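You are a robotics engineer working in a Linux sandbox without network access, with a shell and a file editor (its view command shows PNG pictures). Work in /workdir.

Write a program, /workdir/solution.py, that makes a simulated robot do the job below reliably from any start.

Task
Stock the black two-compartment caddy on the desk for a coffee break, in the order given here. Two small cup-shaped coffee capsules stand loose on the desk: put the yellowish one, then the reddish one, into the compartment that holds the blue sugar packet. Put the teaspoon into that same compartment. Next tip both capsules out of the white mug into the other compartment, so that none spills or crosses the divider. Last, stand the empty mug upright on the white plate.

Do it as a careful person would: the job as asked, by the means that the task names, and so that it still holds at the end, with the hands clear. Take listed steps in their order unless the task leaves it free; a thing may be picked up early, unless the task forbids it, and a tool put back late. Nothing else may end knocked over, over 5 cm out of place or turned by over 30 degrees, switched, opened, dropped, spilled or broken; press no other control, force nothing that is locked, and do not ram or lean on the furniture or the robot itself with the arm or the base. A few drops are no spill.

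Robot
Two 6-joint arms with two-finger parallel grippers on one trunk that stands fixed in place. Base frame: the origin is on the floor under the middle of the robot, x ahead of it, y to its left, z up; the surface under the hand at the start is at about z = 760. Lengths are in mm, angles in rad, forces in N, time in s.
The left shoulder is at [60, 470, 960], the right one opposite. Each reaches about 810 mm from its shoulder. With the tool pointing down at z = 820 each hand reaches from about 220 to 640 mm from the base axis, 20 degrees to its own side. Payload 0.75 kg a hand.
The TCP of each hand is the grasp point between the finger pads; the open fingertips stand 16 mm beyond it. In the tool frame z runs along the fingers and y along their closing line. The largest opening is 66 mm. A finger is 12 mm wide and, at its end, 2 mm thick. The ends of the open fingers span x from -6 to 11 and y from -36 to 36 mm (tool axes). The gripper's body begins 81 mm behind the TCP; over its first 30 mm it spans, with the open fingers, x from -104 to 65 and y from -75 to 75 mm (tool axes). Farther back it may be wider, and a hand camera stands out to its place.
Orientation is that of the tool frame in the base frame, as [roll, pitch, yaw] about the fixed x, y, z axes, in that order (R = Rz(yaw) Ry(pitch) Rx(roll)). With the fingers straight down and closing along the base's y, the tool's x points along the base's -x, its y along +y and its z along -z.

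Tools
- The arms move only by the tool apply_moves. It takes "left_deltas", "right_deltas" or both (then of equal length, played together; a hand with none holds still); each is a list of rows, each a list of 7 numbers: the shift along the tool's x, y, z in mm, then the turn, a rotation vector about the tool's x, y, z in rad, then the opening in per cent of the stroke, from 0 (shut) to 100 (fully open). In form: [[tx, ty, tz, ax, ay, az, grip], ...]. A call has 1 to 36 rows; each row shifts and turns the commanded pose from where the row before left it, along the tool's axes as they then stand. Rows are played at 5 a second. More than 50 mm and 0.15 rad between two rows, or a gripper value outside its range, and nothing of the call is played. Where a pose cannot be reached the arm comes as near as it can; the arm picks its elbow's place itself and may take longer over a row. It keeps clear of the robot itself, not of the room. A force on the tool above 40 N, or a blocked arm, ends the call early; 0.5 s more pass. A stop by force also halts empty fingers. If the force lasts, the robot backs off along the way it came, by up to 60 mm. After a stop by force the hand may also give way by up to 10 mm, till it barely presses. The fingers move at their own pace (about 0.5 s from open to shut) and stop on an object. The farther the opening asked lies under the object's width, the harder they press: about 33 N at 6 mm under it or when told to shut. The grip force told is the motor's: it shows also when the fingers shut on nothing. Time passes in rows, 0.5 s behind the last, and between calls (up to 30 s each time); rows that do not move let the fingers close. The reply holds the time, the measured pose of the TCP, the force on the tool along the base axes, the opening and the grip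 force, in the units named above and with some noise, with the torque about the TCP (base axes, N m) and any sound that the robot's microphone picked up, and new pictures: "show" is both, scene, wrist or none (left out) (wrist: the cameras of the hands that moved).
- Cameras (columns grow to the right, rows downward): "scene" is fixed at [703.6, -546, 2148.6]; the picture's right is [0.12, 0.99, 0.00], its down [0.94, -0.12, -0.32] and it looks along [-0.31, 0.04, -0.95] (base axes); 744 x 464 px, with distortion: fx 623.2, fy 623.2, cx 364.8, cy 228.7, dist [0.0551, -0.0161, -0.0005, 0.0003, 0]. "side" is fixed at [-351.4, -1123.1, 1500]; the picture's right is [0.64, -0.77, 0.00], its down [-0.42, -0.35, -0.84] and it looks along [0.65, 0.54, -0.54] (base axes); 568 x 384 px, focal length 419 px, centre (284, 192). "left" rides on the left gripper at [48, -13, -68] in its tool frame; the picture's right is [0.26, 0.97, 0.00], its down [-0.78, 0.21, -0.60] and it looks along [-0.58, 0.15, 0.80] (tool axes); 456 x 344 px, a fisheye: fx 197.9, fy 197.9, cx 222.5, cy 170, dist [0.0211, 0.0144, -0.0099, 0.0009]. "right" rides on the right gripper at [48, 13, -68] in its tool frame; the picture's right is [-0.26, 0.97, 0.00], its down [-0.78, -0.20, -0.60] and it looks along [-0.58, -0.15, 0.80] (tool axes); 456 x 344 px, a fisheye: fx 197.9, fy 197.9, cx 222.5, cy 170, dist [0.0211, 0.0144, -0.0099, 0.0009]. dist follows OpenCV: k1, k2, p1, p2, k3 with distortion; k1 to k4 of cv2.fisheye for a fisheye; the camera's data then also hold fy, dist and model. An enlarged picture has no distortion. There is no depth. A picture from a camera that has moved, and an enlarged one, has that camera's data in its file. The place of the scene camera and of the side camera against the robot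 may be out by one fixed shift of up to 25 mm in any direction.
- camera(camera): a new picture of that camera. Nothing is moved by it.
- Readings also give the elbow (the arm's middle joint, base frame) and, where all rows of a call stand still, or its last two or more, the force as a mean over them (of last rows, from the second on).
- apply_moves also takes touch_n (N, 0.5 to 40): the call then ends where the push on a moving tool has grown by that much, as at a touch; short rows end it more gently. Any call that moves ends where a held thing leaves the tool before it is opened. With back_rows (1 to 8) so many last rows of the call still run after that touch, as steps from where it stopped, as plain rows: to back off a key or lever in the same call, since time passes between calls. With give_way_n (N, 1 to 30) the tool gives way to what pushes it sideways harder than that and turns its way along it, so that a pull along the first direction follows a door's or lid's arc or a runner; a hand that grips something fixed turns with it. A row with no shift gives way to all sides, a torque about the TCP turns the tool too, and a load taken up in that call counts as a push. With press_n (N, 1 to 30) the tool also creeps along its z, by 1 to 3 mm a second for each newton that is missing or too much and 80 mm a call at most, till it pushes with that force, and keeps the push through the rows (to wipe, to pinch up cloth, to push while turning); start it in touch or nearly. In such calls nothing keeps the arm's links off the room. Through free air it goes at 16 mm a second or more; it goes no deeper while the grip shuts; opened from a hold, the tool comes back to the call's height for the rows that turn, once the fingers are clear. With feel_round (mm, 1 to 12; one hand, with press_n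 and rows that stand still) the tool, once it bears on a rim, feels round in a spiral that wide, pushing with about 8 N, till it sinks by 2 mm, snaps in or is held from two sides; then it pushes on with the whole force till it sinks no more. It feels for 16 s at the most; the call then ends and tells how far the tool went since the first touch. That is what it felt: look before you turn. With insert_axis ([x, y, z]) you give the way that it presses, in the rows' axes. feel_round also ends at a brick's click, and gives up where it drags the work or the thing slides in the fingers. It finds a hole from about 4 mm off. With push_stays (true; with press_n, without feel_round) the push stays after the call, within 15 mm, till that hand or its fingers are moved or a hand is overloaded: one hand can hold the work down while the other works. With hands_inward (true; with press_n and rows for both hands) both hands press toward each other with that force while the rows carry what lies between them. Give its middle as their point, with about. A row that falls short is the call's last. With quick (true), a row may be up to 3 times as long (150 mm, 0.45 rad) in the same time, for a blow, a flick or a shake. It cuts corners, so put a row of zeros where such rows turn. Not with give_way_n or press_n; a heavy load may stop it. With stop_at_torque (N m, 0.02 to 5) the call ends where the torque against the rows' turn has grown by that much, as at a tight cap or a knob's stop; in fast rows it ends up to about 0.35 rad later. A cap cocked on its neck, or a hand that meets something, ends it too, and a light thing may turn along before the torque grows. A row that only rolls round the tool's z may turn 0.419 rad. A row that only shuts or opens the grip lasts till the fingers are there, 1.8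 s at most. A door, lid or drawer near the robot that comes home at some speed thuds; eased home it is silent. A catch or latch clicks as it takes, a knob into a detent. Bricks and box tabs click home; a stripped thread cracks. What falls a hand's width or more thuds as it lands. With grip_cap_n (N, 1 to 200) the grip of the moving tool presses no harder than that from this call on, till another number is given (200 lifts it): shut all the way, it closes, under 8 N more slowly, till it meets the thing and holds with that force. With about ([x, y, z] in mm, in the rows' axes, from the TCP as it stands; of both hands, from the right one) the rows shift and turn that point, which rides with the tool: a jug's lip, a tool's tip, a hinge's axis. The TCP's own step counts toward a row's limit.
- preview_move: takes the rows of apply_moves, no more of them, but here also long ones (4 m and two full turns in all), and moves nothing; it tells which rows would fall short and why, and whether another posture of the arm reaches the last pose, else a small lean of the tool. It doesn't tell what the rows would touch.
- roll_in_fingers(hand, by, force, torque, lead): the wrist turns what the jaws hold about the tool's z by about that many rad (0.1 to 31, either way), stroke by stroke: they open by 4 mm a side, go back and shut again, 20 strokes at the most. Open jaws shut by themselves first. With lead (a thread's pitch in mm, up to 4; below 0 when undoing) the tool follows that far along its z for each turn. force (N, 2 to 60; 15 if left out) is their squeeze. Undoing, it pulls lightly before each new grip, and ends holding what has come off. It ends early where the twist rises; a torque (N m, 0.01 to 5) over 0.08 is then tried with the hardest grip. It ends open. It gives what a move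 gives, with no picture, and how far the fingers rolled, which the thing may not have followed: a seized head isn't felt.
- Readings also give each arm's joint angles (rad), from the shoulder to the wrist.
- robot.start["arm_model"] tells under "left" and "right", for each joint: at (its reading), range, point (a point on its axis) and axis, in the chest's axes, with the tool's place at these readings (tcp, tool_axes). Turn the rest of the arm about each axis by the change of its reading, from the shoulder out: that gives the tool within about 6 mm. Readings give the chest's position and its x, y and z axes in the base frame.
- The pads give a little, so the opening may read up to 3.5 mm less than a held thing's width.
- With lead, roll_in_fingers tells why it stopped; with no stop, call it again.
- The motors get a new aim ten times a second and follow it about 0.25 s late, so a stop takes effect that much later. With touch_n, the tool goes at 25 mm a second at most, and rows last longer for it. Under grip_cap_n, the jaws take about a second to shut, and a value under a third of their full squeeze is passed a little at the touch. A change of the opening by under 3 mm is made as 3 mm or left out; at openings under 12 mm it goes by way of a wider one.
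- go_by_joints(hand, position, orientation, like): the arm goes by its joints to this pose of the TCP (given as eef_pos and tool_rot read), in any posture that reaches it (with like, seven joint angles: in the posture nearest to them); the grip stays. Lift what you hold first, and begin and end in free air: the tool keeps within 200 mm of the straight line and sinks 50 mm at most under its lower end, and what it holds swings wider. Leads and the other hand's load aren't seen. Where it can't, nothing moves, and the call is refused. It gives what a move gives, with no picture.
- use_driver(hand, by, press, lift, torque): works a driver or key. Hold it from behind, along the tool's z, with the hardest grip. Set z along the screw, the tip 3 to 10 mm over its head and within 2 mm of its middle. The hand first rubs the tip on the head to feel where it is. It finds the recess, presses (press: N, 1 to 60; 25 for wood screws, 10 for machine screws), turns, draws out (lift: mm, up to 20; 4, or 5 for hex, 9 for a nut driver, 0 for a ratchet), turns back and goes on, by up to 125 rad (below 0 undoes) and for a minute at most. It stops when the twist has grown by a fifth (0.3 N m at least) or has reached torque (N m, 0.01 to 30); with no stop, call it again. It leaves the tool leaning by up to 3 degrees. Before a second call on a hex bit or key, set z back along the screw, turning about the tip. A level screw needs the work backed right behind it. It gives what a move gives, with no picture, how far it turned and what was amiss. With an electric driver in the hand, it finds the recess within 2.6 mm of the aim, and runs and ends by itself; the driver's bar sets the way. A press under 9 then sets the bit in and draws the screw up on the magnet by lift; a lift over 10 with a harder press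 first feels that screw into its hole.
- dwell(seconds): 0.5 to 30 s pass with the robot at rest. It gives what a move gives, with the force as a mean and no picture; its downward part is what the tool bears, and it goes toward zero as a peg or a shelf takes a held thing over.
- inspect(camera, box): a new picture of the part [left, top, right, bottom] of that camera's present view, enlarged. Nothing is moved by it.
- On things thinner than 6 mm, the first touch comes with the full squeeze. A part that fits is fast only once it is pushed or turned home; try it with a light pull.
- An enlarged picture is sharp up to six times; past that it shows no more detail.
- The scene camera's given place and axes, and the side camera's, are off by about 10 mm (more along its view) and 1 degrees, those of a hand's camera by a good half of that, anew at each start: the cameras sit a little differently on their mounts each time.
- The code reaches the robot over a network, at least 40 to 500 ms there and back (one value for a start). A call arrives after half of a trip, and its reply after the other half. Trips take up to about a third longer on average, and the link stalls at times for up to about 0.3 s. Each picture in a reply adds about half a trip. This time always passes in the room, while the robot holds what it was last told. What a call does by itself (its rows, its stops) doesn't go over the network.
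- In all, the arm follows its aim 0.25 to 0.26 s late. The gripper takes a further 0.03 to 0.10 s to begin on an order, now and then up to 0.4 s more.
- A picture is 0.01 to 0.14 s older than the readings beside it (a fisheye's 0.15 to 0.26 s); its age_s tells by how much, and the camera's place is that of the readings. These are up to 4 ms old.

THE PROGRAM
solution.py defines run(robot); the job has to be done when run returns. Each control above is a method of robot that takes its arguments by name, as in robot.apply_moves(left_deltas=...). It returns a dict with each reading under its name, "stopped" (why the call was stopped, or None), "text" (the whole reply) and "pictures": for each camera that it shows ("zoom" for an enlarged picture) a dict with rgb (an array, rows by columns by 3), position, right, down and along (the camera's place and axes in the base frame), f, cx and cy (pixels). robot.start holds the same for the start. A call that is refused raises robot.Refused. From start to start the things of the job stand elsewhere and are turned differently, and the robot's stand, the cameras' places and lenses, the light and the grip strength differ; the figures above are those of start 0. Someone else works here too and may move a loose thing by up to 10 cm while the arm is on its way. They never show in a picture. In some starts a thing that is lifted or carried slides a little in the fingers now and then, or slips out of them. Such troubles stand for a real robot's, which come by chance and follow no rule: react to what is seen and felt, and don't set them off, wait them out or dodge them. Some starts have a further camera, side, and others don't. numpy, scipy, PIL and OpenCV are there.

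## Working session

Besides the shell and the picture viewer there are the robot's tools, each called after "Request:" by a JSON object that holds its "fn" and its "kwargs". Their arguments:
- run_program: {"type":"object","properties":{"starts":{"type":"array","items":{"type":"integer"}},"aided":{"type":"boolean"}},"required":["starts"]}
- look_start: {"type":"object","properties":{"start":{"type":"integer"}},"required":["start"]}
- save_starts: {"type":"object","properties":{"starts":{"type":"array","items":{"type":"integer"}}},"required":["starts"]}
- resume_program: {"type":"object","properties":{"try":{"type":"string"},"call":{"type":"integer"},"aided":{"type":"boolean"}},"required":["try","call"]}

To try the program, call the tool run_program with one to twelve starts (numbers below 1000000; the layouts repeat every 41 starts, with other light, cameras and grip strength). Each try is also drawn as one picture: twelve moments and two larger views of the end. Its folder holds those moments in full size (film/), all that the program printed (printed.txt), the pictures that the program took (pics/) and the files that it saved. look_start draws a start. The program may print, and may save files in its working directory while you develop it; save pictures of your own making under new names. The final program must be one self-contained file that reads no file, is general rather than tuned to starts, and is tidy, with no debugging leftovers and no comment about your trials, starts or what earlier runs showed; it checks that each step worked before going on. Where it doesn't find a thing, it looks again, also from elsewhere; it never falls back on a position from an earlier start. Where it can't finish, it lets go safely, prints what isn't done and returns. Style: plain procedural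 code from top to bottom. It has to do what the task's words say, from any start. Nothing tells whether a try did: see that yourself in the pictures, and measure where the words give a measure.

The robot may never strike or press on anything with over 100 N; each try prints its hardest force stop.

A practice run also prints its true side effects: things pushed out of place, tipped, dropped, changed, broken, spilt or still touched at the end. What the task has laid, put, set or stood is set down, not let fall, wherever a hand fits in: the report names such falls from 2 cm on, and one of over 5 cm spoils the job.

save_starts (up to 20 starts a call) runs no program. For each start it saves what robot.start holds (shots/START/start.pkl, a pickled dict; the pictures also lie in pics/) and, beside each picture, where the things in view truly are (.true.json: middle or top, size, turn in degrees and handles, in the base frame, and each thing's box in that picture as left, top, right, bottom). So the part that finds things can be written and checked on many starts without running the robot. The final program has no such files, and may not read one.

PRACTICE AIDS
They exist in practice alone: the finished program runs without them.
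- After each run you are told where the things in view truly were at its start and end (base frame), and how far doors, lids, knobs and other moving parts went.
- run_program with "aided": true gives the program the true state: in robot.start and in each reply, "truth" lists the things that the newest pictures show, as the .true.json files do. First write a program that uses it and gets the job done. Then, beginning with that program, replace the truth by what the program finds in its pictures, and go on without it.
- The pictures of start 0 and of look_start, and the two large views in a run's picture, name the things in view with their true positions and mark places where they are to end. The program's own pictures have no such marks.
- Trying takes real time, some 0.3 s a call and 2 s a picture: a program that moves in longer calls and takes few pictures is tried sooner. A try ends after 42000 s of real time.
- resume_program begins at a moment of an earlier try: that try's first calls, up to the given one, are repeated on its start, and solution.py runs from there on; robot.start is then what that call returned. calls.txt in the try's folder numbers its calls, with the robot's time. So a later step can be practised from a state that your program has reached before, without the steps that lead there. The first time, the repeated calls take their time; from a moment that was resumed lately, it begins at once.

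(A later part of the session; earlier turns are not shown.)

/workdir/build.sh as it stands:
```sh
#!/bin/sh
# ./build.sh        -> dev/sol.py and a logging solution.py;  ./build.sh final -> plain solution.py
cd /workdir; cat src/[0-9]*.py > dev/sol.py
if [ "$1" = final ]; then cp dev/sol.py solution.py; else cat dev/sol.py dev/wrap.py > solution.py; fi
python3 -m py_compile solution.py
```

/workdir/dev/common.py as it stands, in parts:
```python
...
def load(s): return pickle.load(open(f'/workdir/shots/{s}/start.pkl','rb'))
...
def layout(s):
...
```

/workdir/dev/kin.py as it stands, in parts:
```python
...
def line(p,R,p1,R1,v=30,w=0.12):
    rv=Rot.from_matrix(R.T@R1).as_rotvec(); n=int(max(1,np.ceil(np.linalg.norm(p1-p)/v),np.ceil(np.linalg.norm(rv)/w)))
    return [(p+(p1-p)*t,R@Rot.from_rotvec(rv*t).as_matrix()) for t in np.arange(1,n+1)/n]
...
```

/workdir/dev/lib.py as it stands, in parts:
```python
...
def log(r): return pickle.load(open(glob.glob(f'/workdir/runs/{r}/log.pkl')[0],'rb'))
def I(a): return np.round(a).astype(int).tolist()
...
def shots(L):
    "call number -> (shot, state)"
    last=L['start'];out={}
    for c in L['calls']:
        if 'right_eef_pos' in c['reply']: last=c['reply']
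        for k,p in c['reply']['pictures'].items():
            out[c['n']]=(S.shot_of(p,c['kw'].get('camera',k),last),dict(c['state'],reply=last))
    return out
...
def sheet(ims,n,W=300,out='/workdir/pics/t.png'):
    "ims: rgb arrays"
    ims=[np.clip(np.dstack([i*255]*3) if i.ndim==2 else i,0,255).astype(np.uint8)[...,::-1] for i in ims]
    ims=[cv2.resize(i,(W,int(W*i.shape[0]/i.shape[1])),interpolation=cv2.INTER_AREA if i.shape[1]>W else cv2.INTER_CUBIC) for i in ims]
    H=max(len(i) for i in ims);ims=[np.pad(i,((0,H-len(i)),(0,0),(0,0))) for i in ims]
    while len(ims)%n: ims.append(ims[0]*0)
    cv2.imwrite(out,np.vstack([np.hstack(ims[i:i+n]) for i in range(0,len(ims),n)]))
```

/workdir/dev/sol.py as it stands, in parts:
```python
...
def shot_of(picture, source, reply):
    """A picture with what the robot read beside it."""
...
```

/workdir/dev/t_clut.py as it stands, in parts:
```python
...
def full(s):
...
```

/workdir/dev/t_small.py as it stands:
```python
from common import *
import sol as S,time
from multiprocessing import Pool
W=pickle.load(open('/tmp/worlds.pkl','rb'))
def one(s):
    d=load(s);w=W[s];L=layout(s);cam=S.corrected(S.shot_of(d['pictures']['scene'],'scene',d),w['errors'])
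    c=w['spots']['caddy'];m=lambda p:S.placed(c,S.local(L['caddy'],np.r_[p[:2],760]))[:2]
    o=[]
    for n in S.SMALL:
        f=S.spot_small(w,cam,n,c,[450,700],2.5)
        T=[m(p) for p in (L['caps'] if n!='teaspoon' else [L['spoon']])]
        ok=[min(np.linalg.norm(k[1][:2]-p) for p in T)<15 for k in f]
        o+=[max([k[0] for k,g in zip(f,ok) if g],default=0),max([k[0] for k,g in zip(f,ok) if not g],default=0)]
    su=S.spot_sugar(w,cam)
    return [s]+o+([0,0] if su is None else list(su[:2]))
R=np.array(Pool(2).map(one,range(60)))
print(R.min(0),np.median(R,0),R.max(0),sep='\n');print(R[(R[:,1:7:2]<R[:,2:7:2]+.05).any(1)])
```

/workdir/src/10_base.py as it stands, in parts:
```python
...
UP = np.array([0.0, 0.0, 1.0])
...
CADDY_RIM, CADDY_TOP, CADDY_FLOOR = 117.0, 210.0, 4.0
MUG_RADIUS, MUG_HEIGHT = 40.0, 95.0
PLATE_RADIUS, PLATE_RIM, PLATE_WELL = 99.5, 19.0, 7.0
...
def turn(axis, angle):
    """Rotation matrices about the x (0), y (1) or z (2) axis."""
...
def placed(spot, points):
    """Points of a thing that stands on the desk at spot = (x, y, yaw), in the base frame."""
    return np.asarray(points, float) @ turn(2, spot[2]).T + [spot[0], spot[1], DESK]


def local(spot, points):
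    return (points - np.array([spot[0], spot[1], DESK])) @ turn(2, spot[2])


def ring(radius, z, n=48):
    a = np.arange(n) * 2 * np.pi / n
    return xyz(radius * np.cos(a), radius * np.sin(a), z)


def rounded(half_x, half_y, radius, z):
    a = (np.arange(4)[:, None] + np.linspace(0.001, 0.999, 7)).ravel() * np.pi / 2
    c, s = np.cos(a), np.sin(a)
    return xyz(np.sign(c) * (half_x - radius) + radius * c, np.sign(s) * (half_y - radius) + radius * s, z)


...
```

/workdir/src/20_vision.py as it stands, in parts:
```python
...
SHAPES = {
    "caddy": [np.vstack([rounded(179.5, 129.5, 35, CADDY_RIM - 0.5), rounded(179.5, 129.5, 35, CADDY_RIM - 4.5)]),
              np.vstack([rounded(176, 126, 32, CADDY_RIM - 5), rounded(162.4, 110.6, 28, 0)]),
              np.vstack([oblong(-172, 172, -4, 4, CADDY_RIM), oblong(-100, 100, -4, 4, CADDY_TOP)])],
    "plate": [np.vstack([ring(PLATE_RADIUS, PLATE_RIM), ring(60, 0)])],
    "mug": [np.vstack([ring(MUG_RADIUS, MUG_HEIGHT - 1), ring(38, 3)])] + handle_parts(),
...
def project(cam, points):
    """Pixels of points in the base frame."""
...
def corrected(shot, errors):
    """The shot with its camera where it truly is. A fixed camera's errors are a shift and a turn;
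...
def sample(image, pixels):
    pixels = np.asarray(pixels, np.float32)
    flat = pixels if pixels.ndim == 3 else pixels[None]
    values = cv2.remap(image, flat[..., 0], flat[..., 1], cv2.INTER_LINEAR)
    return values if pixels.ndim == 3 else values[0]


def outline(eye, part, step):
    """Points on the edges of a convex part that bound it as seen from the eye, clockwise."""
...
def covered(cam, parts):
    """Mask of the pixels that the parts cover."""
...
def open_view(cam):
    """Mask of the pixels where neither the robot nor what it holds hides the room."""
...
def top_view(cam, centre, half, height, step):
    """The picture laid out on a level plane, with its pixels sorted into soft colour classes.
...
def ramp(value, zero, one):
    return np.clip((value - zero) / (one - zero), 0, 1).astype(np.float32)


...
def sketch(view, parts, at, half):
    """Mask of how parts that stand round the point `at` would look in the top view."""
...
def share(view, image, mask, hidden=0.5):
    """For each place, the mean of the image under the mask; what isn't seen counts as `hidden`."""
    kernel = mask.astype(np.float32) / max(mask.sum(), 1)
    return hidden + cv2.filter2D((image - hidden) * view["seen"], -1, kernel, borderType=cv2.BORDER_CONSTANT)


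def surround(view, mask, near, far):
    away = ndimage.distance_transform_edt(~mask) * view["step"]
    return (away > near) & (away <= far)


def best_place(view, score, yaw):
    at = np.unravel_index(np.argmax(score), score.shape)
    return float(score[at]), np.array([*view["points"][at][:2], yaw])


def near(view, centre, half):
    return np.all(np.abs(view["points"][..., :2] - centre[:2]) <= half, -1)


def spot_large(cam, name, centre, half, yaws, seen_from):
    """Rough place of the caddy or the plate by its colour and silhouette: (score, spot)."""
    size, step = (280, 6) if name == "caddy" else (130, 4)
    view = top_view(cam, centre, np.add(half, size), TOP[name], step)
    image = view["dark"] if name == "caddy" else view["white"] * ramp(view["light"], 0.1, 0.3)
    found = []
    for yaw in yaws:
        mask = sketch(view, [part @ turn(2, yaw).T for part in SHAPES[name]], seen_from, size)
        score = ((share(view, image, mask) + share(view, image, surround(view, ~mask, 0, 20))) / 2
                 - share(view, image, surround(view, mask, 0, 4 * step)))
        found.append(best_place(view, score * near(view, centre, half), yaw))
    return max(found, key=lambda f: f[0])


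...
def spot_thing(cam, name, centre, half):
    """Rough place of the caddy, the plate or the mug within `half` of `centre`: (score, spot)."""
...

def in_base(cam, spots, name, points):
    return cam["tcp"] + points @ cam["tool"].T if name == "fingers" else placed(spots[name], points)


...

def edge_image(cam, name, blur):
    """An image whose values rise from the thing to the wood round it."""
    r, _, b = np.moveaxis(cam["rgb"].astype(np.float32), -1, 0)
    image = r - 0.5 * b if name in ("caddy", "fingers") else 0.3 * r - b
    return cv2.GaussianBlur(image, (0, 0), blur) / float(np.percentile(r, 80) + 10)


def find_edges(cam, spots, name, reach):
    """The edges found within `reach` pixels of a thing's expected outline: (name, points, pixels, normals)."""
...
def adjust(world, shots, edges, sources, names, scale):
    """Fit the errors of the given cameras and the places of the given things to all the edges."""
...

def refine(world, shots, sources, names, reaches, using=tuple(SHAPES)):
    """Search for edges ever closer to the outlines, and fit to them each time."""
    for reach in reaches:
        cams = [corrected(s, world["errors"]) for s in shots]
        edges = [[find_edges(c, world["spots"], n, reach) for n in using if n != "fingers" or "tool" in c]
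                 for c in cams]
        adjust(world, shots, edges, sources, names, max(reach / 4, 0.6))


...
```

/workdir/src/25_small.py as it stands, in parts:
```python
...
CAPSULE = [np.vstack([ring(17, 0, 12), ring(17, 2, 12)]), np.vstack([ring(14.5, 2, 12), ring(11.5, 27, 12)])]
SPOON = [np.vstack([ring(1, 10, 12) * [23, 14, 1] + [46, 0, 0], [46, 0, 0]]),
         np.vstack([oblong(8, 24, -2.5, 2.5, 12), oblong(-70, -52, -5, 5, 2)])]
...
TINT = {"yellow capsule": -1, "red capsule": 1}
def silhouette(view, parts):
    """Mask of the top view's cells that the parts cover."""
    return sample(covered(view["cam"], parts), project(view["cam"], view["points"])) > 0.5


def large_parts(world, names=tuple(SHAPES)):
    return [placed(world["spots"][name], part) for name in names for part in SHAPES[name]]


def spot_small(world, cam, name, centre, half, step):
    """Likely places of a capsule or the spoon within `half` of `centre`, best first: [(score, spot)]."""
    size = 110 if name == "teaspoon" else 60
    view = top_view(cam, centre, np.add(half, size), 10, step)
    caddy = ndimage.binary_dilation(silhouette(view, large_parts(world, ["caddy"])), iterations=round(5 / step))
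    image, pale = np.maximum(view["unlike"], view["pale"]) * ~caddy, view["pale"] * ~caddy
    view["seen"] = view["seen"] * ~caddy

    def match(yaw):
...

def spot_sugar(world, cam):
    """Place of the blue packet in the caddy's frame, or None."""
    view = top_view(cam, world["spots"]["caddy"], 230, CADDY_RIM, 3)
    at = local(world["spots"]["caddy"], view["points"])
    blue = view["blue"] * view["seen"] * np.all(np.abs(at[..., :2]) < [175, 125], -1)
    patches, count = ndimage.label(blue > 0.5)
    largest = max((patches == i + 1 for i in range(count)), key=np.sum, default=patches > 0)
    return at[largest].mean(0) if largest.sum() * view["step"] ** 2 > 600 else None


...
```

```bash
cd /workdir && cp -r src src_v1 && python3 - <<'E'
import re
p='src/20_vision.py';s=open(p).read()
a=s.index('def in_base(');b=s.index('def edge_image(')
s=s[:a]+'''def off_plate(spots):
    """How far the mug is from the plate's middle."""
    return np.linalg.norm(spots["mug"][:2] - spots["plate"][:2]) if "plate" in spots else np.inf


def standing(spots, name, points):
    """Points of a large thing in the base frame; the mug may stand on the plate."""
    return placed(spots[name], points) + PLATE_WELL * UP * (name == "mug" and off_plate(spots) < PLATE_RADIUS)


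def expected_edges(cam, spots, name):
    """Points of a thing's outline that should show against the background: (own frame, pixels, normals).
    In front of the plate the mug shows by the near side of its mouth."""
    eye = local(spots[name], cam["position"])
    loops = [outline(eye, part, 5.0 if name == "mug" else 9.0) for part in SHAPES[name]]
    outer = sum(map(len, loops))
    if name == "mug" and off_plate(spots) < PLATE_RADIUS:
        loops.append(ring(MUG_BORE, MUG_HEIGHT - 1, 72))
    ahead = np.vstack([np.roll(loop, -1, 0) for loop in loops])
    points = (np.vstack(loops) + ahead) / 2
    pixels = project(cam, standing(spots, name, points))
    tangent = project(cam, standing(spots, name, ahead)) - pixels
    normals = tangent[:, ::-1] * [1, -1] / (np.linalg.norm(tangent, axis=1, keepdims=True) + 1e-9)
    view = open_view(cam)
    things = covered(cam, [standing(spots, n, part) for n in SHAPES if n in spots for part in SHAPES[n]])
    keep = np.r_[sample(things, pixels + 3 * normals)[:outer] < 0.01, points[outer:, :2] @ eye[:2] > 0]
    keep &= (sample(view, pixels + 3 * normals) > 0.99) & (sample(view, pixels - 3 * normals) > 0.99)
    return points[keep], pixels[keep], normals[keep]


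'''+s[b:]
s=s.replace('if name in ("caddy", "fingers") else','if name == "caddy" else')
s=s.replace('in_base(cam, spots, name, points)','standing(spots, name, points)')
a=s.index('def refine(')
s=s[:a]+'''def refine(world, shots, sources, names, reaches):
    """Search for edges ever closer to the outlines, and fit to them each time."""
    for reach in reaches:
        cams = [corrected(shot, world["errors"]) for shot in shots]
        edges = [[find_edges(cam, world["spots"], name, reach) for name in names] for cam in cams]
        adjust(world, shots, edges, sources, names, max(reach / 4, 0.6))


def agreement(world, shot, name):
    """The share of a thing's visible outline that lies on an edge; low where little of it shows."""
    cam, spots = corrected(shot, world["errors"]), world["spots"]
    return len(find_edges(cam, spots, name, 2.5)[1]) / max(len(expected_edges(cam, spots, name)[0]), 20)


def find_large(world, shot, name):
    """Bring the place of the caddy, the plate or the mug up to date; tells whether the shot shows it."""
    last = world["spots"].get(name)
    if last is not None and shot["source"] == "scene" and agreement(world, shot, name) > 0.7:
        return True

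    def fitted(spot):
        trial = dict(world, spots={**world["spots"], name: spot})
        refine(trial, [shot], [], [name], (8, 4, 2) if shot["source"] == "scene" else (12, 6, 3))
        return agreement(trial, shot, name), trial["spots"][name]

    found = (0, None) if last is None else fitted(last)
    if found[0] < 0.75:
        window = (np.array([400, 0]), [450, 1200]) if last is None else (last, 200)
        score, spot = spot_thing(corrected(shot, world["errors"]), name, *window)
        if score > 0.3:
            found = max(found, fitted(spot), key=lambda f: f[0])
    if found[0] > 0.55:
        world["spots"][name] = found[1]
    return found[0] > 0.55
'''
open(p,'w').write(s)

p='src/10_base.py';s=open(p).read()
s=s.replace('MUG_RADIUS, MUG_HEIGHT = 40.0, 95.0','MUG_RADIUS, MUG_BORE, MUG_HEIGHT = 40.0, 36.3, 95.0')
open(p,'w').write(s)

p='src/25_small.py';s=open(p).read()
a=s.index('def spot_small(');b=s.index('def spot_sugar(')
s=s[:a]+'''def compartment(world, points):
    """1 for places in the sugar's compartment, -1 for those in the other, 0 outside the caddy."""
    u, v, _ = np.moveaxis(local(world["spots"]["caddy"], points), -1, 0)
    return np.sign(v * world["sugar"][1]) * ((np.abs(u) < 160) & (np.abs(v) < 110))


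def lighter_than_floor(view, inside):
    """By how much each cell inside the caddy is lighter than the floor and the walls round it."""
    light = np.where(inside, view["light"], np.median(view["light"][inside]) if inside.any() else 0)
    skip = round(6 / view["step"])
    return light - cv2.resize(ndimage.median_filter(light[::skip, ::skip], 13), light.shape[::-1])


def spot_small(world, cam, name, centre, half, step):
    """Likely places of the spoon or a capsule (yellow, red or any) within `half` of `centre`,
    on the desk or in the caddy, best first: [(score, spot)]."""
    size, shape = (110, SPOON) if name == "teaspoon" else (60, CAPSULE)
    view = top_view(cam, centre, np.add(half, size), 10, step)
    desk = ~ndimage.binary_dilation(silhouette(view, large_parts(world, ["caddy"])), iterations=round(5 / step))
    inside = silhouette(view, [placed(world["spots"]["caddy"], rounded(172, 122, 30, CADDY_RIM))]) & (view["seen"] > 0)
    lighter = lighter_than_floor(view, inside)
    image = np.maximum(view["unlike"], view["pale"]) * desk + ramp(np.abs(lighter), 0.08, 0.3) * inside
    pale = view["pale"] * desk + ramp(lighter, 0, 0.3) * inside
    view["seen"] = view["seen"] * (desk | inside)
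    tint = np.clip(TINT[name] * view["tint"] if name in TINT else np.abs(view["tint"]), -0.5, 0.5)

    def match(yaw):
        parts = [sketch(view, [part @ turn(2, yaw).T], centre, size) for part in shape]
        whole = parts[0] | parts[1]
        outside = share(view, image, surround(view, whole, 2 + step, 8 + step), 0.2)
        if name == "teaspoon":
            return np.sqrt(np.abs(share(view, image, parts[0], 0.3) * share(view, image, parts[1], 0.3))) - 1.5 * outside
        rows, cols = np.indices(whole.shape) - np.reshape(ndimage.center_of_mass(whole), (2, 1, 1))
        sector = np.floor(np.arctan2(rows, cols) * 3 / np.pi) % 6
        pale_all_round = np.min([share(view, pale, whole & (sector == i), 0.3) for i in range(6)], 0)
        tinted = share(view, tint, surround(view, ~whole, 4, 99), 0)
        return (share(view, image, whole) - outside) * ramp(pale_all_round, 0, 0.45) * ramp(tinted, 0, 0.045)

    score, facing = np.full(image.shape, -1.0), np.zeros(image.shape)
    for yaw in np.radians(np.arange(0, 360, 4)) if name == "teaspoon" else [0.0]:
        new = match(yaw)
        facing[new > score] = yaw
        score = np.maximum(score, new)
    score *= near(view, centre, half) & (~inside | (compartment(world, view["points"]) != 0))
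    found = []
    for _ in range(4):
        found.append(best_place(view, score, facing.flat[np.argmax(score)]))
        score[near(view, found[-1][1], size / 3)] = 0
    return found


'''+s[b:]
open(p,'w').write(s)
E
./build.sh; cd dev; cat > f6.py <<'E'
from lib import *
import copy
for r in ('012_start45','012_start55','012_start61','012_start72'):
    L=log(r);sh=shots(L);print(r)
    for c in L['calls']:
        st=''.join(c['st'])
        if c['n'] not in sh: continue
        s,w=sh[c['n']];cam=S.corrected(s,w['errors']);cd=w['spots']['caddy']
        f=lambda R,k=2:[(round(a,2),I(S.local(cd,p)[:2])) for a,p in R[:k]]
        if '1078' in st:
            n=[n for n in S.SMALL if S.compartment(w,w['spots'][n])==0][0];t=time.time()
            print(' hover',c['k'],n,f(S.spot_small(w,cam,n,w['spots'][n],20,1),1),f(S.spot_small(w,cam,n,w['spots'][n],130,2.5)),'%.1f'%(time.time()-t))
        if '1103' in st and c['k']=='camera' or s['source']=='scene' and c['k']=='inspect':
            print(' in',s['source'],[(n[:3],f(S.spot_small(w,cam,n,w['spots'][n],60,1.5))) for n in S.SMALL if S.compartment(w,w['spots'][n])==1])
        if s['source']=='scene' and c['k']=='inspect': print('  any',f(S.spot_small(w,cam,'capsule',cd,200,1.5),4))
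        if s['source']=='scene' and c['k']=='camera': print('  agree',c['n'],[round(S.agreement(w,s,n),2) for n in S.SHAPES])
E
OMP_NUM_THREADS=1 python3 f6.py | sed 's/, /,/g'
```

```text
012_start45
 hover camera yellow capsule [(1.0,[-12,177])] [(0.96,[-12,176]),(0.19,[146,205])] 0.1
 hover inspect yellow capsule [(0.99,[-13,177])] [(0.97,[-12,176]),(0.24,[149,205])] 0.1
 in right [('yel',[(0.0,[-85,91]),(0.0,[-48,-125])])]
  agree 31 [0.99,1.0,0.94]
 hover camera red capsule [(0.0,[51,240])] [(0.5,[6,204]),(0.11,[-18,211])] 0.1
 hover inspect red capsule [(0.0,[53,242])] [(0.4,[-4,189]),(0.11,[-24,200])] 0.1
 in right [('yel',[(0.62,[-51,47]),(0.27,[-59,-2])]),('red',[(0.06,[-81,81]),(0.03,[-134,81])])]
  agree 48 [0.96,1.0,0.94]
 hover camera teaspoon [(0.88,[-178,362])] [(0.78,[-178,362]),(0.32,[-177,447])] 1.9
 hover inspect teaspoon [(0.88,[-178,360])] [(0.78,[-178,362]),(0.29,[-177,447])] 1.9
 in right [('yel',[(0.48,[-63,35]),(0.15,[-55,62])]),('red',[(0.13,[-88,77]),(0.11,[-54,63])]),('tea',[(0.56,[-81,70]),(0.46,[-131,74])])]
  agree 66 [0.96,1.0,0.94]
  agree 75 [0.95,1.0,0.01]
  agree 101 [0.97,1.0,0.01]
 in scene [('yel',[(0.52,[-57,39]),(0.03,[-19,67])]),('red',[(0.2,[-119,-18]),(0.15,[-128,80])]),('tea',[(0.74,[-78,71]),(0.33,[-125,75])])]
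  any [(0.96,[-9,192]),(0.57,[-43,-80]),(0.5,[-57,40]),(0.45,[-124,-25])]
012_start55
 hover camera yellow capsule [(0.92,[-190,185])] [(0.89,[-189,185]),(0.02,[-220,127])] 0.1
 hover inspect yellow capsule [(0.92,[-190,186])] [(0.88,[-189,185]),(0.03,[-120,110])] 0.1
 in right [('yel',[(0.0,[-68,97]),(0.0,[-71,70])])]
  agree 32 [0.99,1.0,0.99]
 hover camera red capsule [(0.99,[-36,199])] [(0.98,[-36,200]),(0.23,[82,227])] 0.1
 hover inspect red capsule [(0.99,[-37,200])] [(0.97,[-36,200]),(0.22,[82,227])] 0.1
 in right [('yel',[(0.0,[-60,105]),(0.0,[-60,70])]),('red',[(0.75,[-113,52]),(0.08,[-33,62])])]
  agree 49 [0.98,1.0,0.99]
 hover camera teaspoon [(0.84,[-110,438])] [(0.77,[-109,438]),(0.24,[-174,472])] 1.9
 hover inspect teaspoon [(0.8,[-109,438])] [(0.74,[-109,438]),(0.25,[-174,472])] 1.9
 in right [('yel',[(0.03,[-40,-37]),(0.0,[-105,61])]),('red',[(0.41,[-109,49]),(0.15,[-116,-25])]),('tea',[(0.39,[-75,8]),(0.31,[-71,109])])]
  agree 65 [0.98,1.0,1.0]
  agree 74 [0.93,1.0,0.0]
  agree 100 [0.91,1.0,0.0]
 in scene [('yel',[(0.0,[-29,-126]),(0.0,[-29,-126])]),('red',[(0.5,[-103,50]),(0.18,[-75,7])]),('tea',[(0.45,[-82,110]),(0.36,[-75,10])])]
  any [(0.81,[109,-62]),(0.72,[-119,158]),(0.5,[-104,51]),(0.48,[118,73])]
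012_start61
 hover camera yellow capsule [(0.98,[18,177])] [(0.93,[19,177]),(0.22,[116,253])] 0.1
 hover inspect yellow capsule [(0.97,[17,177])] [(0.87,[16,177]),(0.43,[133,204])] 0.1
 in right [('yel',[(0.25,[-75,45]),(0.0,[-108,97])])]
  agree 30 [0.99,1.0,0.87]
 hover camera red capsule [(0.92,[-33,168])] [(0.83,[-34,168]),(0.44,[-138,149])] 0.1
 hover inspect red capsule [(0.95,[-33,168])] [(0.92,[-32,167]),(0.08,[-36,143])] 0.1
 in right [('yel',[(0.65,[-76,48]),(0.0,[-15,93])]),('red',[(0.55,[-12,46]),(0.27,[28,83])])]
  agree 46 [1.0,1.0,0.87]
 hover camera teaspoon [(0.64,[-24,439])] [(0.56,[-25,437]),(0.3,[-79,373])] 2.0
 hover inspect teaspoon [(0.73,[-27,435])] [(0.64,[-28,435]),(0.35,[-82,368])] 1.9
 in right [('yel',[(0.35,[-70,49]),(0.0,[-198,-70])]),('red',[(0.42,[27,98]),(0.37,[-9,48])]),('tea',[(0.31,[-45,80]),(0.18,[-22,15])])]
  agree 62 [1.0,1.0,0.87]
  agree 71 [0.96,1.0,0.0]
012_start72
 hover camera yellow capsule [(1.0,[-140,274])] [(0.99,[-141,274]),(0.03,[-216,272])] 0.1
 hover inspect yellow capsule [(0.99,[-140,275])] [(0.99,[-139,275]),(0.02,[-114,126])] 0.1
 in right [('yel',[(0.0,[-83,-127]),(0.0,[-83,-127])])]
  agree 33 [0.9,1.0,0.96]
 hover camera red capsule [(0.98,[-49,312])] [(0.97,[-49,311]),(0.4,[83,312])] 0.1
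 hover inspect red capsule [(0.98,[-49,312])] [(0.97,[-49,314]),(0.19,[79,313])] 0.1
 in right [('yel',[(0.61,[-67,48]),(0.05,[-76,1])]),('red',[(0.52,[11,48]),(0.2,[-16,-27])])]
  agree 51 [0.91,1.0,0.94]
 hover camera teaspoon [(0.9,[-67,434])] [(0.83,[-66,434]),(0.31,[4,381])] 2.0
 hover inspect teaspoon [(0.88,[-67,434])] [(0.8,[-66,434]),(0.29,[-2,373])] 2.0
 in right [('yel',[(0.51,[-66,41]),(0.12,[-63,-26])]),('red',[(0.42,[6,42]),(0.08,[23,28])]),('tea',[(0.52,[-62,76]),(0.32,[-81,7])])]
  agree 67 [0.91,1.0,0.97]
```

```bash
cd /workdir/dev; cat > f7.py <<'E'
from lib import *
ims=[]
for r,ns in (('012_start45',(29,64)),('012_start72',(31,65)),('012_start61',(28,60))):
    L=log(r);sh=shots(L)
    for n in ns:
        s,w=sh[n];cam=S.corrected(s,w['errors'])
        v=S.top_view(cam,w['spots']['yellow capsule'],120,10,1)
        inside=S.silhouette(v,[S.placed(w["spots"]["caddy"],S.rounded(172,122,30,117))])&(v['seen']>0)
        li=S.lighter_than_floor(v,inside);t=v['tint']
        ims+=[s['rgb'],255*(v['rgb']/255)**.6*(.6+.4*inside[...,None]),.5+li*inside,.5+1.5*t]
sheet(ims,4,260)
E
OMP_NUM_THREADS=1 python3 f7.py
```

```text
(no output)
```

View /workdir/pics/t.png

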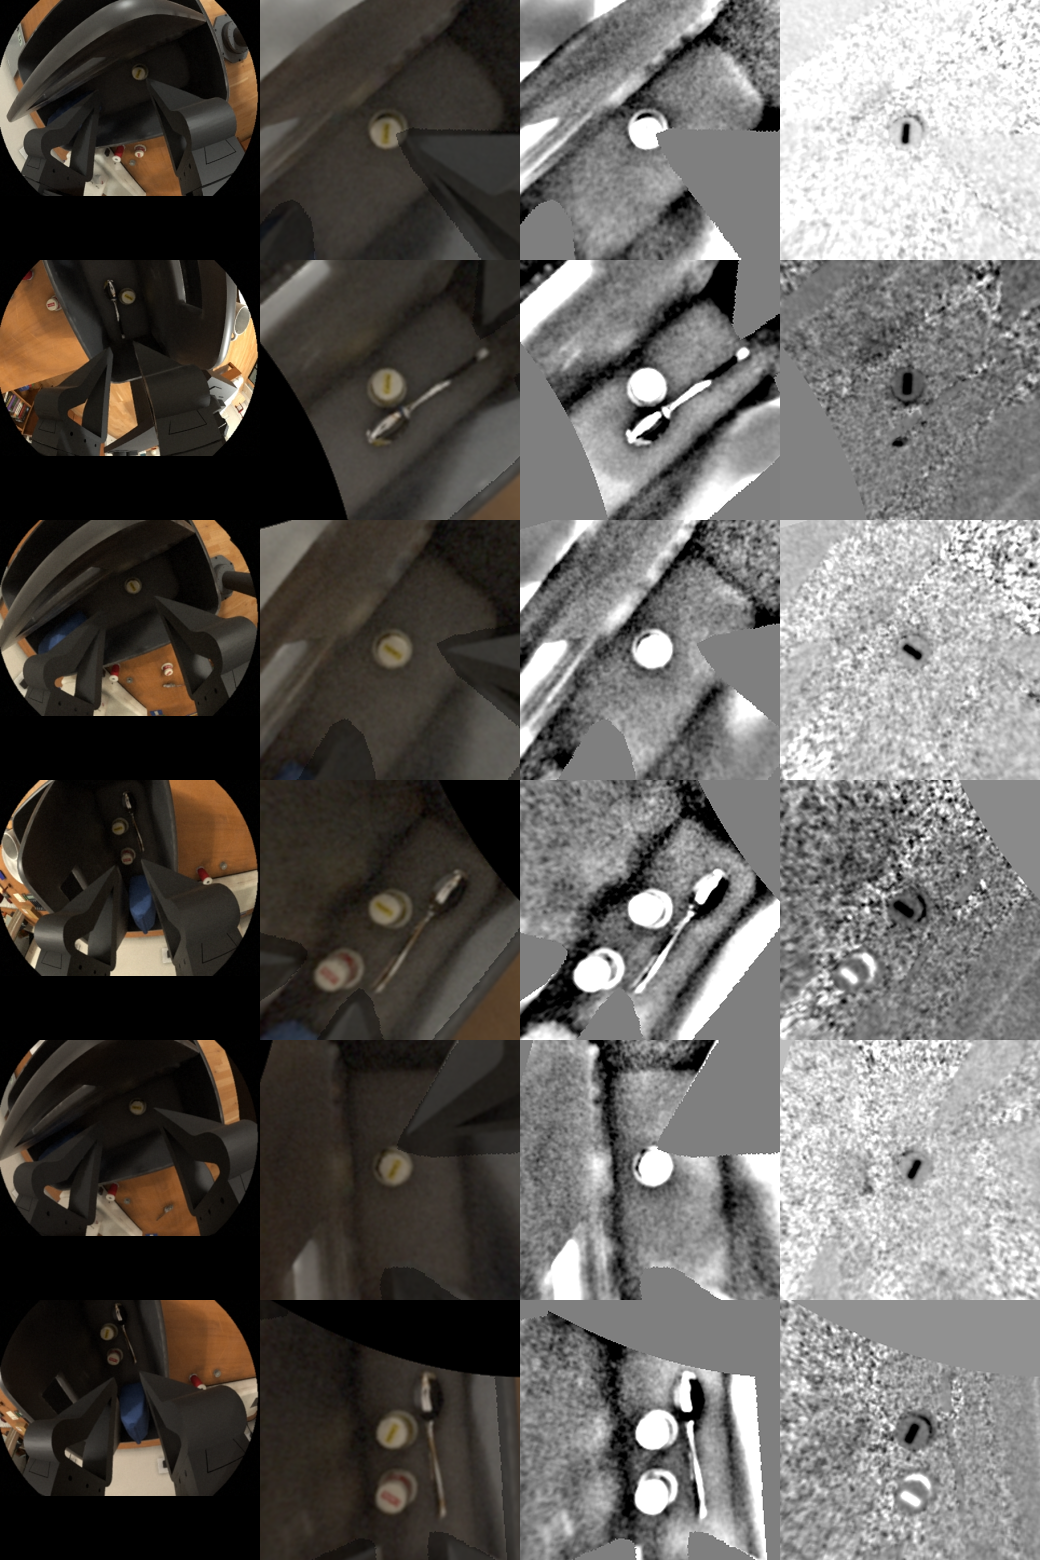

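```bash
cd /workdir && python3 - <<'E'
p='src/25_small.py';s=open(p).read()
a=s.index('def lighter_than_floor(');b=s.index('def spot_small(')
s=s[:a]+'''def above_floor(view, key, inside):
    """By how much a value of each cell inside the caddy exceeds that of the floor and the walls round it."""
    value = np.where(inside, view[key], np.median(view[key][inside]) if inside.any() else 0)
    skip = round(6 / view["step"])
    return inside * (value - cv2.resize(ndimage.median_filter(value[::skip, ::skip], 13), value.shape[::-1]))


'''+s[b:]
a=s.index('    lighter = lighter_than');b=s.index('    def match(')
s=s[:a]+'''    lighter = above_floor(view, "light", inside)
    pale = view["pale"] * desk + ramp(lighter, 0.1, 0.35)
    image = np.maximum(pale, view["unlike"] * desk + ramp(-lighter, 0.15, 0.4) * (name == "teaspoon"))
    view["seen"] = view["seen"] * (desk | inside)
    tint = view["tint"] * desk + above_floor(view, "tint", inside) * pale
    tint = np.clip(TINT[name] * tint if name in TINT else np.abs(tint), -0.5, 0.5)

'''+s[b:]
open(p,'w').write(s)
p='src/20_vision.py';s=open(p).read()
s=s.replace('MUG_HEIGHT - 1, 72))','MUG_HEIGHT - 1, 72)[::-1])')
open(p,'w').write(s)
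E
./build.sh; cd dev; ls /tmp/worlds.pkl; OMP_NUM_THREADS=1 python3 f6.py | sed 's/, /,/g' | grep -v 'hover\|agree [0-9][0-9] '; OMP_NUM_THREADS=1 python3 - <<'E'
import re
s=open('t_small.py').read().replace("    o=[]\n","    o=[];w['sugar']=S.spot_sugar(w,cam)\n")
open('t_small.py','w').write(s)
E
OMP_NUM_THREADS=1 python3 t_small.py
```

```text
/tmp/worlds.pkl
012_start45
 in right [('yel',[(0.79,[-55,44]),(0.05,[-62,-1])])]
 in right [('yel',[(0.76,[-55,44]),(0.31,[-60,-1])]),('red',[(0.0,[-85,80]),(0.0,[-113,-125])])]
 in right [('yel',[(0.94,[-60,39]),(0.03,[-23,66])]),('red',[(0.0,[-91,84]),(0.0,[-58,67])]),('tea',[(0.61,[-81,70]),(0.46,[-131,74])])]
  agree 101 [0.97,1.0,0.01]
 in scene [('yel',[(0.77,[-56,40]),(0.02,[-81,-16])]),('red',[(0.01,[-208,39]),(0.01,[-126,126])]),('tea',[(0.72,[-78,71]),(0.32,[-125,75])])]
  any [(0.96,[-9,192]),(0.75,[-57,40]),(0.66,[-41,-81]),(0.44,[-125,-22])]
012_start55
 in right [('yel',[(0.0,[-23,-19]),(0.0,[-53,92])])]
 in right [('yel',[(0.01,[-76,82]),(0.01,[-51,67])]),('red',[(0.9,[-112,49]),(0.0,[-33,62])])]
 in right [('yel',[(0.03,[-101,48]),(0.0,[-40,-37])]),('red',[(0.31,[-112,45]),(0.02,[-134,36])]),('tea',[(0.36,[-75,8]),(0.33,[-74,109])])]
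  agree 100 [0.91,1.0,0.0]
 in scene [('yel',[(0.11,[-1,9]),(0.05,[-29,4])]),('red',[(0.39,[-105,54]),(0.01,[-117,8])]),('tea',[(0.52,[-73,10]),(0.49,[-82,110])])]
  any [(0.87,[110,-63]),(0.72,[-118,158]),(0.52,[-104,51]),(0.33,[-143,-76])]
012_start61
 in right [('yel',[(0.88,[-72,47]),(0.34,[-75,-6])])]
 in right [('yel',[(0.88,[-75,48]),(0.23,[-81,-4])]),('red',[(0.88,[-17,44]),(0.0,[-5,85])])]
 in right [('yel',[(0.97,[-70,46]),(0.07,[-16,54])]),('red',[(0.88,[-13,43]),(0.02,[25,95])]),('tea',[(0.39,[-50,80]),(0.25,[-49,17])])]
012_start72
 in right [('yel',[(0.93,[-64,46]),(0.17,[-76,-1])])]
 in right [('yel',[(0.85,[-66,44]),(0.16,[-75,-4])]),('red',[(0.85,[9,44]),(0.04,[11,-27])])]
 in right [('yel',[(0.97,[-64,41]),(0.03,[-62,-22])]),('red',[(0.88,[10,39]),(0.01,[29,27])]),('tea',[(0.59,[-63,75]),(0.33,[-83,8])])]
[ 0.    0.    0.38  0.    0.46  0.59  0.43 86.21 52.96]
[ 29.5    0.96   0.48   0.92   0.66   0.81   0.61 106.64  57.02]
[ 59.     0.99   0.67   0.98   0.89   0.9    0.68 111.84  69.82]
[[ 16.     0.97   0.48   0.93   0.59   0.63   0.68  90.1   56.92]
 [ 18.     0.97   0.48   0.91   0.61   0.67   0.64  89.74  55.11]
 [ 20.     0.83   0.38   0.66   0.83   0.71   0.43 107.63  55.12]
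 [ 21.     0.77   0.5    0.81   0.8    0.76   0.65 107.94  56.17]
 [ 23.     0.96   0.59   0.93   0.72   0.59   0.67  89.72  55.24]
 [ 24.     0.     0.61   0.95   0.83   0.8    0.63 106.45  58.33]
 [ 29.     0.     0.49   0.71   0.48   0.84   0.57 110.12  64.14]
 [ 41.     0.     0.45   0.92   0.84   0.82   0.63 105.94  58.39]
 [ 46.     0.96   0.44   0.     0.84   0.79   0.6  107.57  56.43]
 [ 53.     0.96   0.47   0.72   0.66   0.6    0.62 100.01  57.46]]
```

```bash
cd /workdir && python3 - <<'E'
p='src/25_small.py';s=open(p).read()
s=s.replace('''view["unlike"] * desk + ramp(-lighter, 0.15, 0.4) * (name == "teaspoon"))''','''view["unlike"] * desk)''')
s=s.replace('''            return np.sqrt(np.abs(share(view, image, parts[0], 0.3) * share(view, image, parts[1], 0.3))) - 1.5 * outside
''','''            bowl = share(view, image + ramp(-lighter, 0.1, 0.3), parts[0], 0.3)
            return bowl * np.sqrt(np.abs(share(view, image, parts[1], 0.3))) - 1.5 * outside
''')
open(p,'w').write(s)
E
./build.sh; cd dev;  OMP_NUM_THREADS=1 python3 f6.py | sed 's/, /,/g' | grep 'tea' | sed "s/\[('yel.*('tea/tea/"; OMP_NUM_THREADS=1 python3 t_small.py; cat > f8.py <<'E'
from lib import *
W=pickle.load(open('/tmp/worlds.pkl','rb'));ims=[]
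for s in (24,29,41,46):
    d=load(s);w=W[s];L=layout(s);cam=S.corrected(S.shot_of(d['pictures']['scene'],'scene',d),w['errors']);c=w['spots']['caddy'];w['sugar']=S.spot_sugar(w,cam)
    print([I(S.local(L['caddy'],np.r_[p,0])[:2]) for p in L['caps']],[[(round(a,2),I(S.local(c,p)[:2])) for a,p in S.spot_small(w,cam,n,c,[450,700],2.5)[:2]] for n in S.TINT])
    ims.append(S.top_view(cam,S.placed(c,[0,200,0]),250,10,1.5)['rgb'])
L=log('012_start45');sh=shots(L)
for n in (99,101):
    s,w=sh[n];w['spots']['mug']=np.r_[w['spots']['plate'][:2],w['spots']['mug'][2]];cam=S.corrected(s,w['errors'])
    P,px,nr=S.expected_edges(cam,w['spots'],'mug');im=cv2.resize(s['rgb'],None,fx=3,fy=3)
    for a,b in zip(px,nr): cv2.line(im,I(a*3+1),I((a+3*b)*3+1),(255,0,0));cv2.circle(im,I(a*3+1),1,(0,0,255))
    m=I(px.mean(0)*3);h=250 if n==99 else 120;ims.append(im[max(m[1]-h,0):m[1]+h,m[0]-h:m[0]+h]);print(S.find_large(w,s,'mug'),S.agreement(w,s,'mug'),S.off_plate(w['spots']))
sheet(ims,3,330)
E
OMP_NUM_THREADS=1 python3 f8.py
```

```text
 hover camera teaspoon [(0.85,[-178,361])] [(0.72,[-178,362]),(0.28,[-177,451])] 1.9
 hover inspect teaspoon [(0.84,[-178,360])] [(0.74,[-178,362]),(0.25,[-177,451])] 1.9
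 in right tea',[(0.48,[-82,71]),(0.4,[-128,76])])]
 in scene tea',[(0.57,[-79,72]),(0.34,[-95,125])])]
 hover camera teaspoon [(0.83,[-110,438])] [(0.75,[-109,438]),(0.19,[-39,394])] 1.9
 hover inspect teaspoon [(0.79,[-109,438])] [(0.7,[-109,438]),(0.19,[-39,394])] 1.9
 in right tea',[(0.27,[-78,76]),(0.27,[-139,123])])]
 in scene tea',[(0.52,[-73,10]),(0.24,[-93,88])])]
 hover camera teaspoon [(0.6,[-24,439])] [(0.51,[-25,437]),(0.27,[-79,368])] 1.9
 hover inspect teaspoon [(0.69,[-26,436])] [(0.59,[-28,435]),(0.31,[-82,368])] 1.9
 in right tea',[(0.37,[-104,73]),(0.34,[-42,83])])]
 hover camera teaspoon [(0.89,[-67,434])] [(0.81,[-66,434]),(0.3,[6,379])] 1.9
 hover inspect teaspoon [(0.86,[-67,434])] [(0.76,[-66,434]),(0.26,[-2,373])] 1.9
 in right tea',[(0.58,[-62,76]),(0.4,[-104,62])])]
[ 0.    0.    0.38  0.    0.46  0.55  0.44 86.21 52.96]
[ 29.5    0.96   0.48   0.92   0.66   0.76   0.6  106.64  57.02]
[ 59.     0.99   0.67   0.98   0.89   0.88   0.77 111.84  69.82]
[[  1.     0.98   0.51   0.94   0.83   0.69   0.67 108.04  57.29]
 [ 13.     0.97   0.45   0.83   0.63   0.57   0.65 110.57  61.94]
 [ 16.     0.97   0.48   0.93   0.59   0.6    0.71  90.1   56.92]
 [ 20.     0.83   0.38   0.66   0.83   0.68   0.44 107.63  55.12]
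 [ 21.     0.77   0.5    0.81   0.8    0.68   0.66 107.94  56.17]
 [ 23.     0.96   0.59   0.93   0.72   0.55   0.6   89.72  55.24]
 [ 24.     0.     0.61   0.95   0.83   0.76   0.67 106.45  58.33]
 [ 29.     0.     0.49   0.71   0.48   0.78   0.59 110.12  64.14]
 [ 35.     0.97   0.47   0.87   0.53   0.7    0.68  90.04  64.38]
 [ 41.     0.     0.45   0.92   0.84   0.77   0.61 105.94  58.39]
 [ 46.     0.96   0.44   0.     0.84   0.72   0.6  107.57  56.43]
 [ 53.     0.96   0.47   0.72   0.66   0.56   0.55 100.01  57.46]]
[[-133, 226], [-76, 224]] [[(0.61, [134, -671]), (0.56, [92, -669])], [(0.95, [-75, 219]), (0.83, [89, 229])]]
[[-149, 170], [4, 233]] [[(0.49, [88, -676]), (0.45, [133, -678])], [(0.71, [4, 236]), (0.48, [178, -527])]]
[[-116, 313], [-30, 172]] [[(0.45, [313, 674]), (0.44, [96, -502])], [(0.92, [-32, 175]), (0.84, [89, 236])]]
[[-76, 340], [-108, 216]] [[(0.96, [-76, 340]), (0.44, [99, -512])], [(0.84, [89, 238]), (0.64, [-4, 427])]]
True 0.8611111111111112 8.726215892725051
True 0.8888888888888888 6.20085348369331
```

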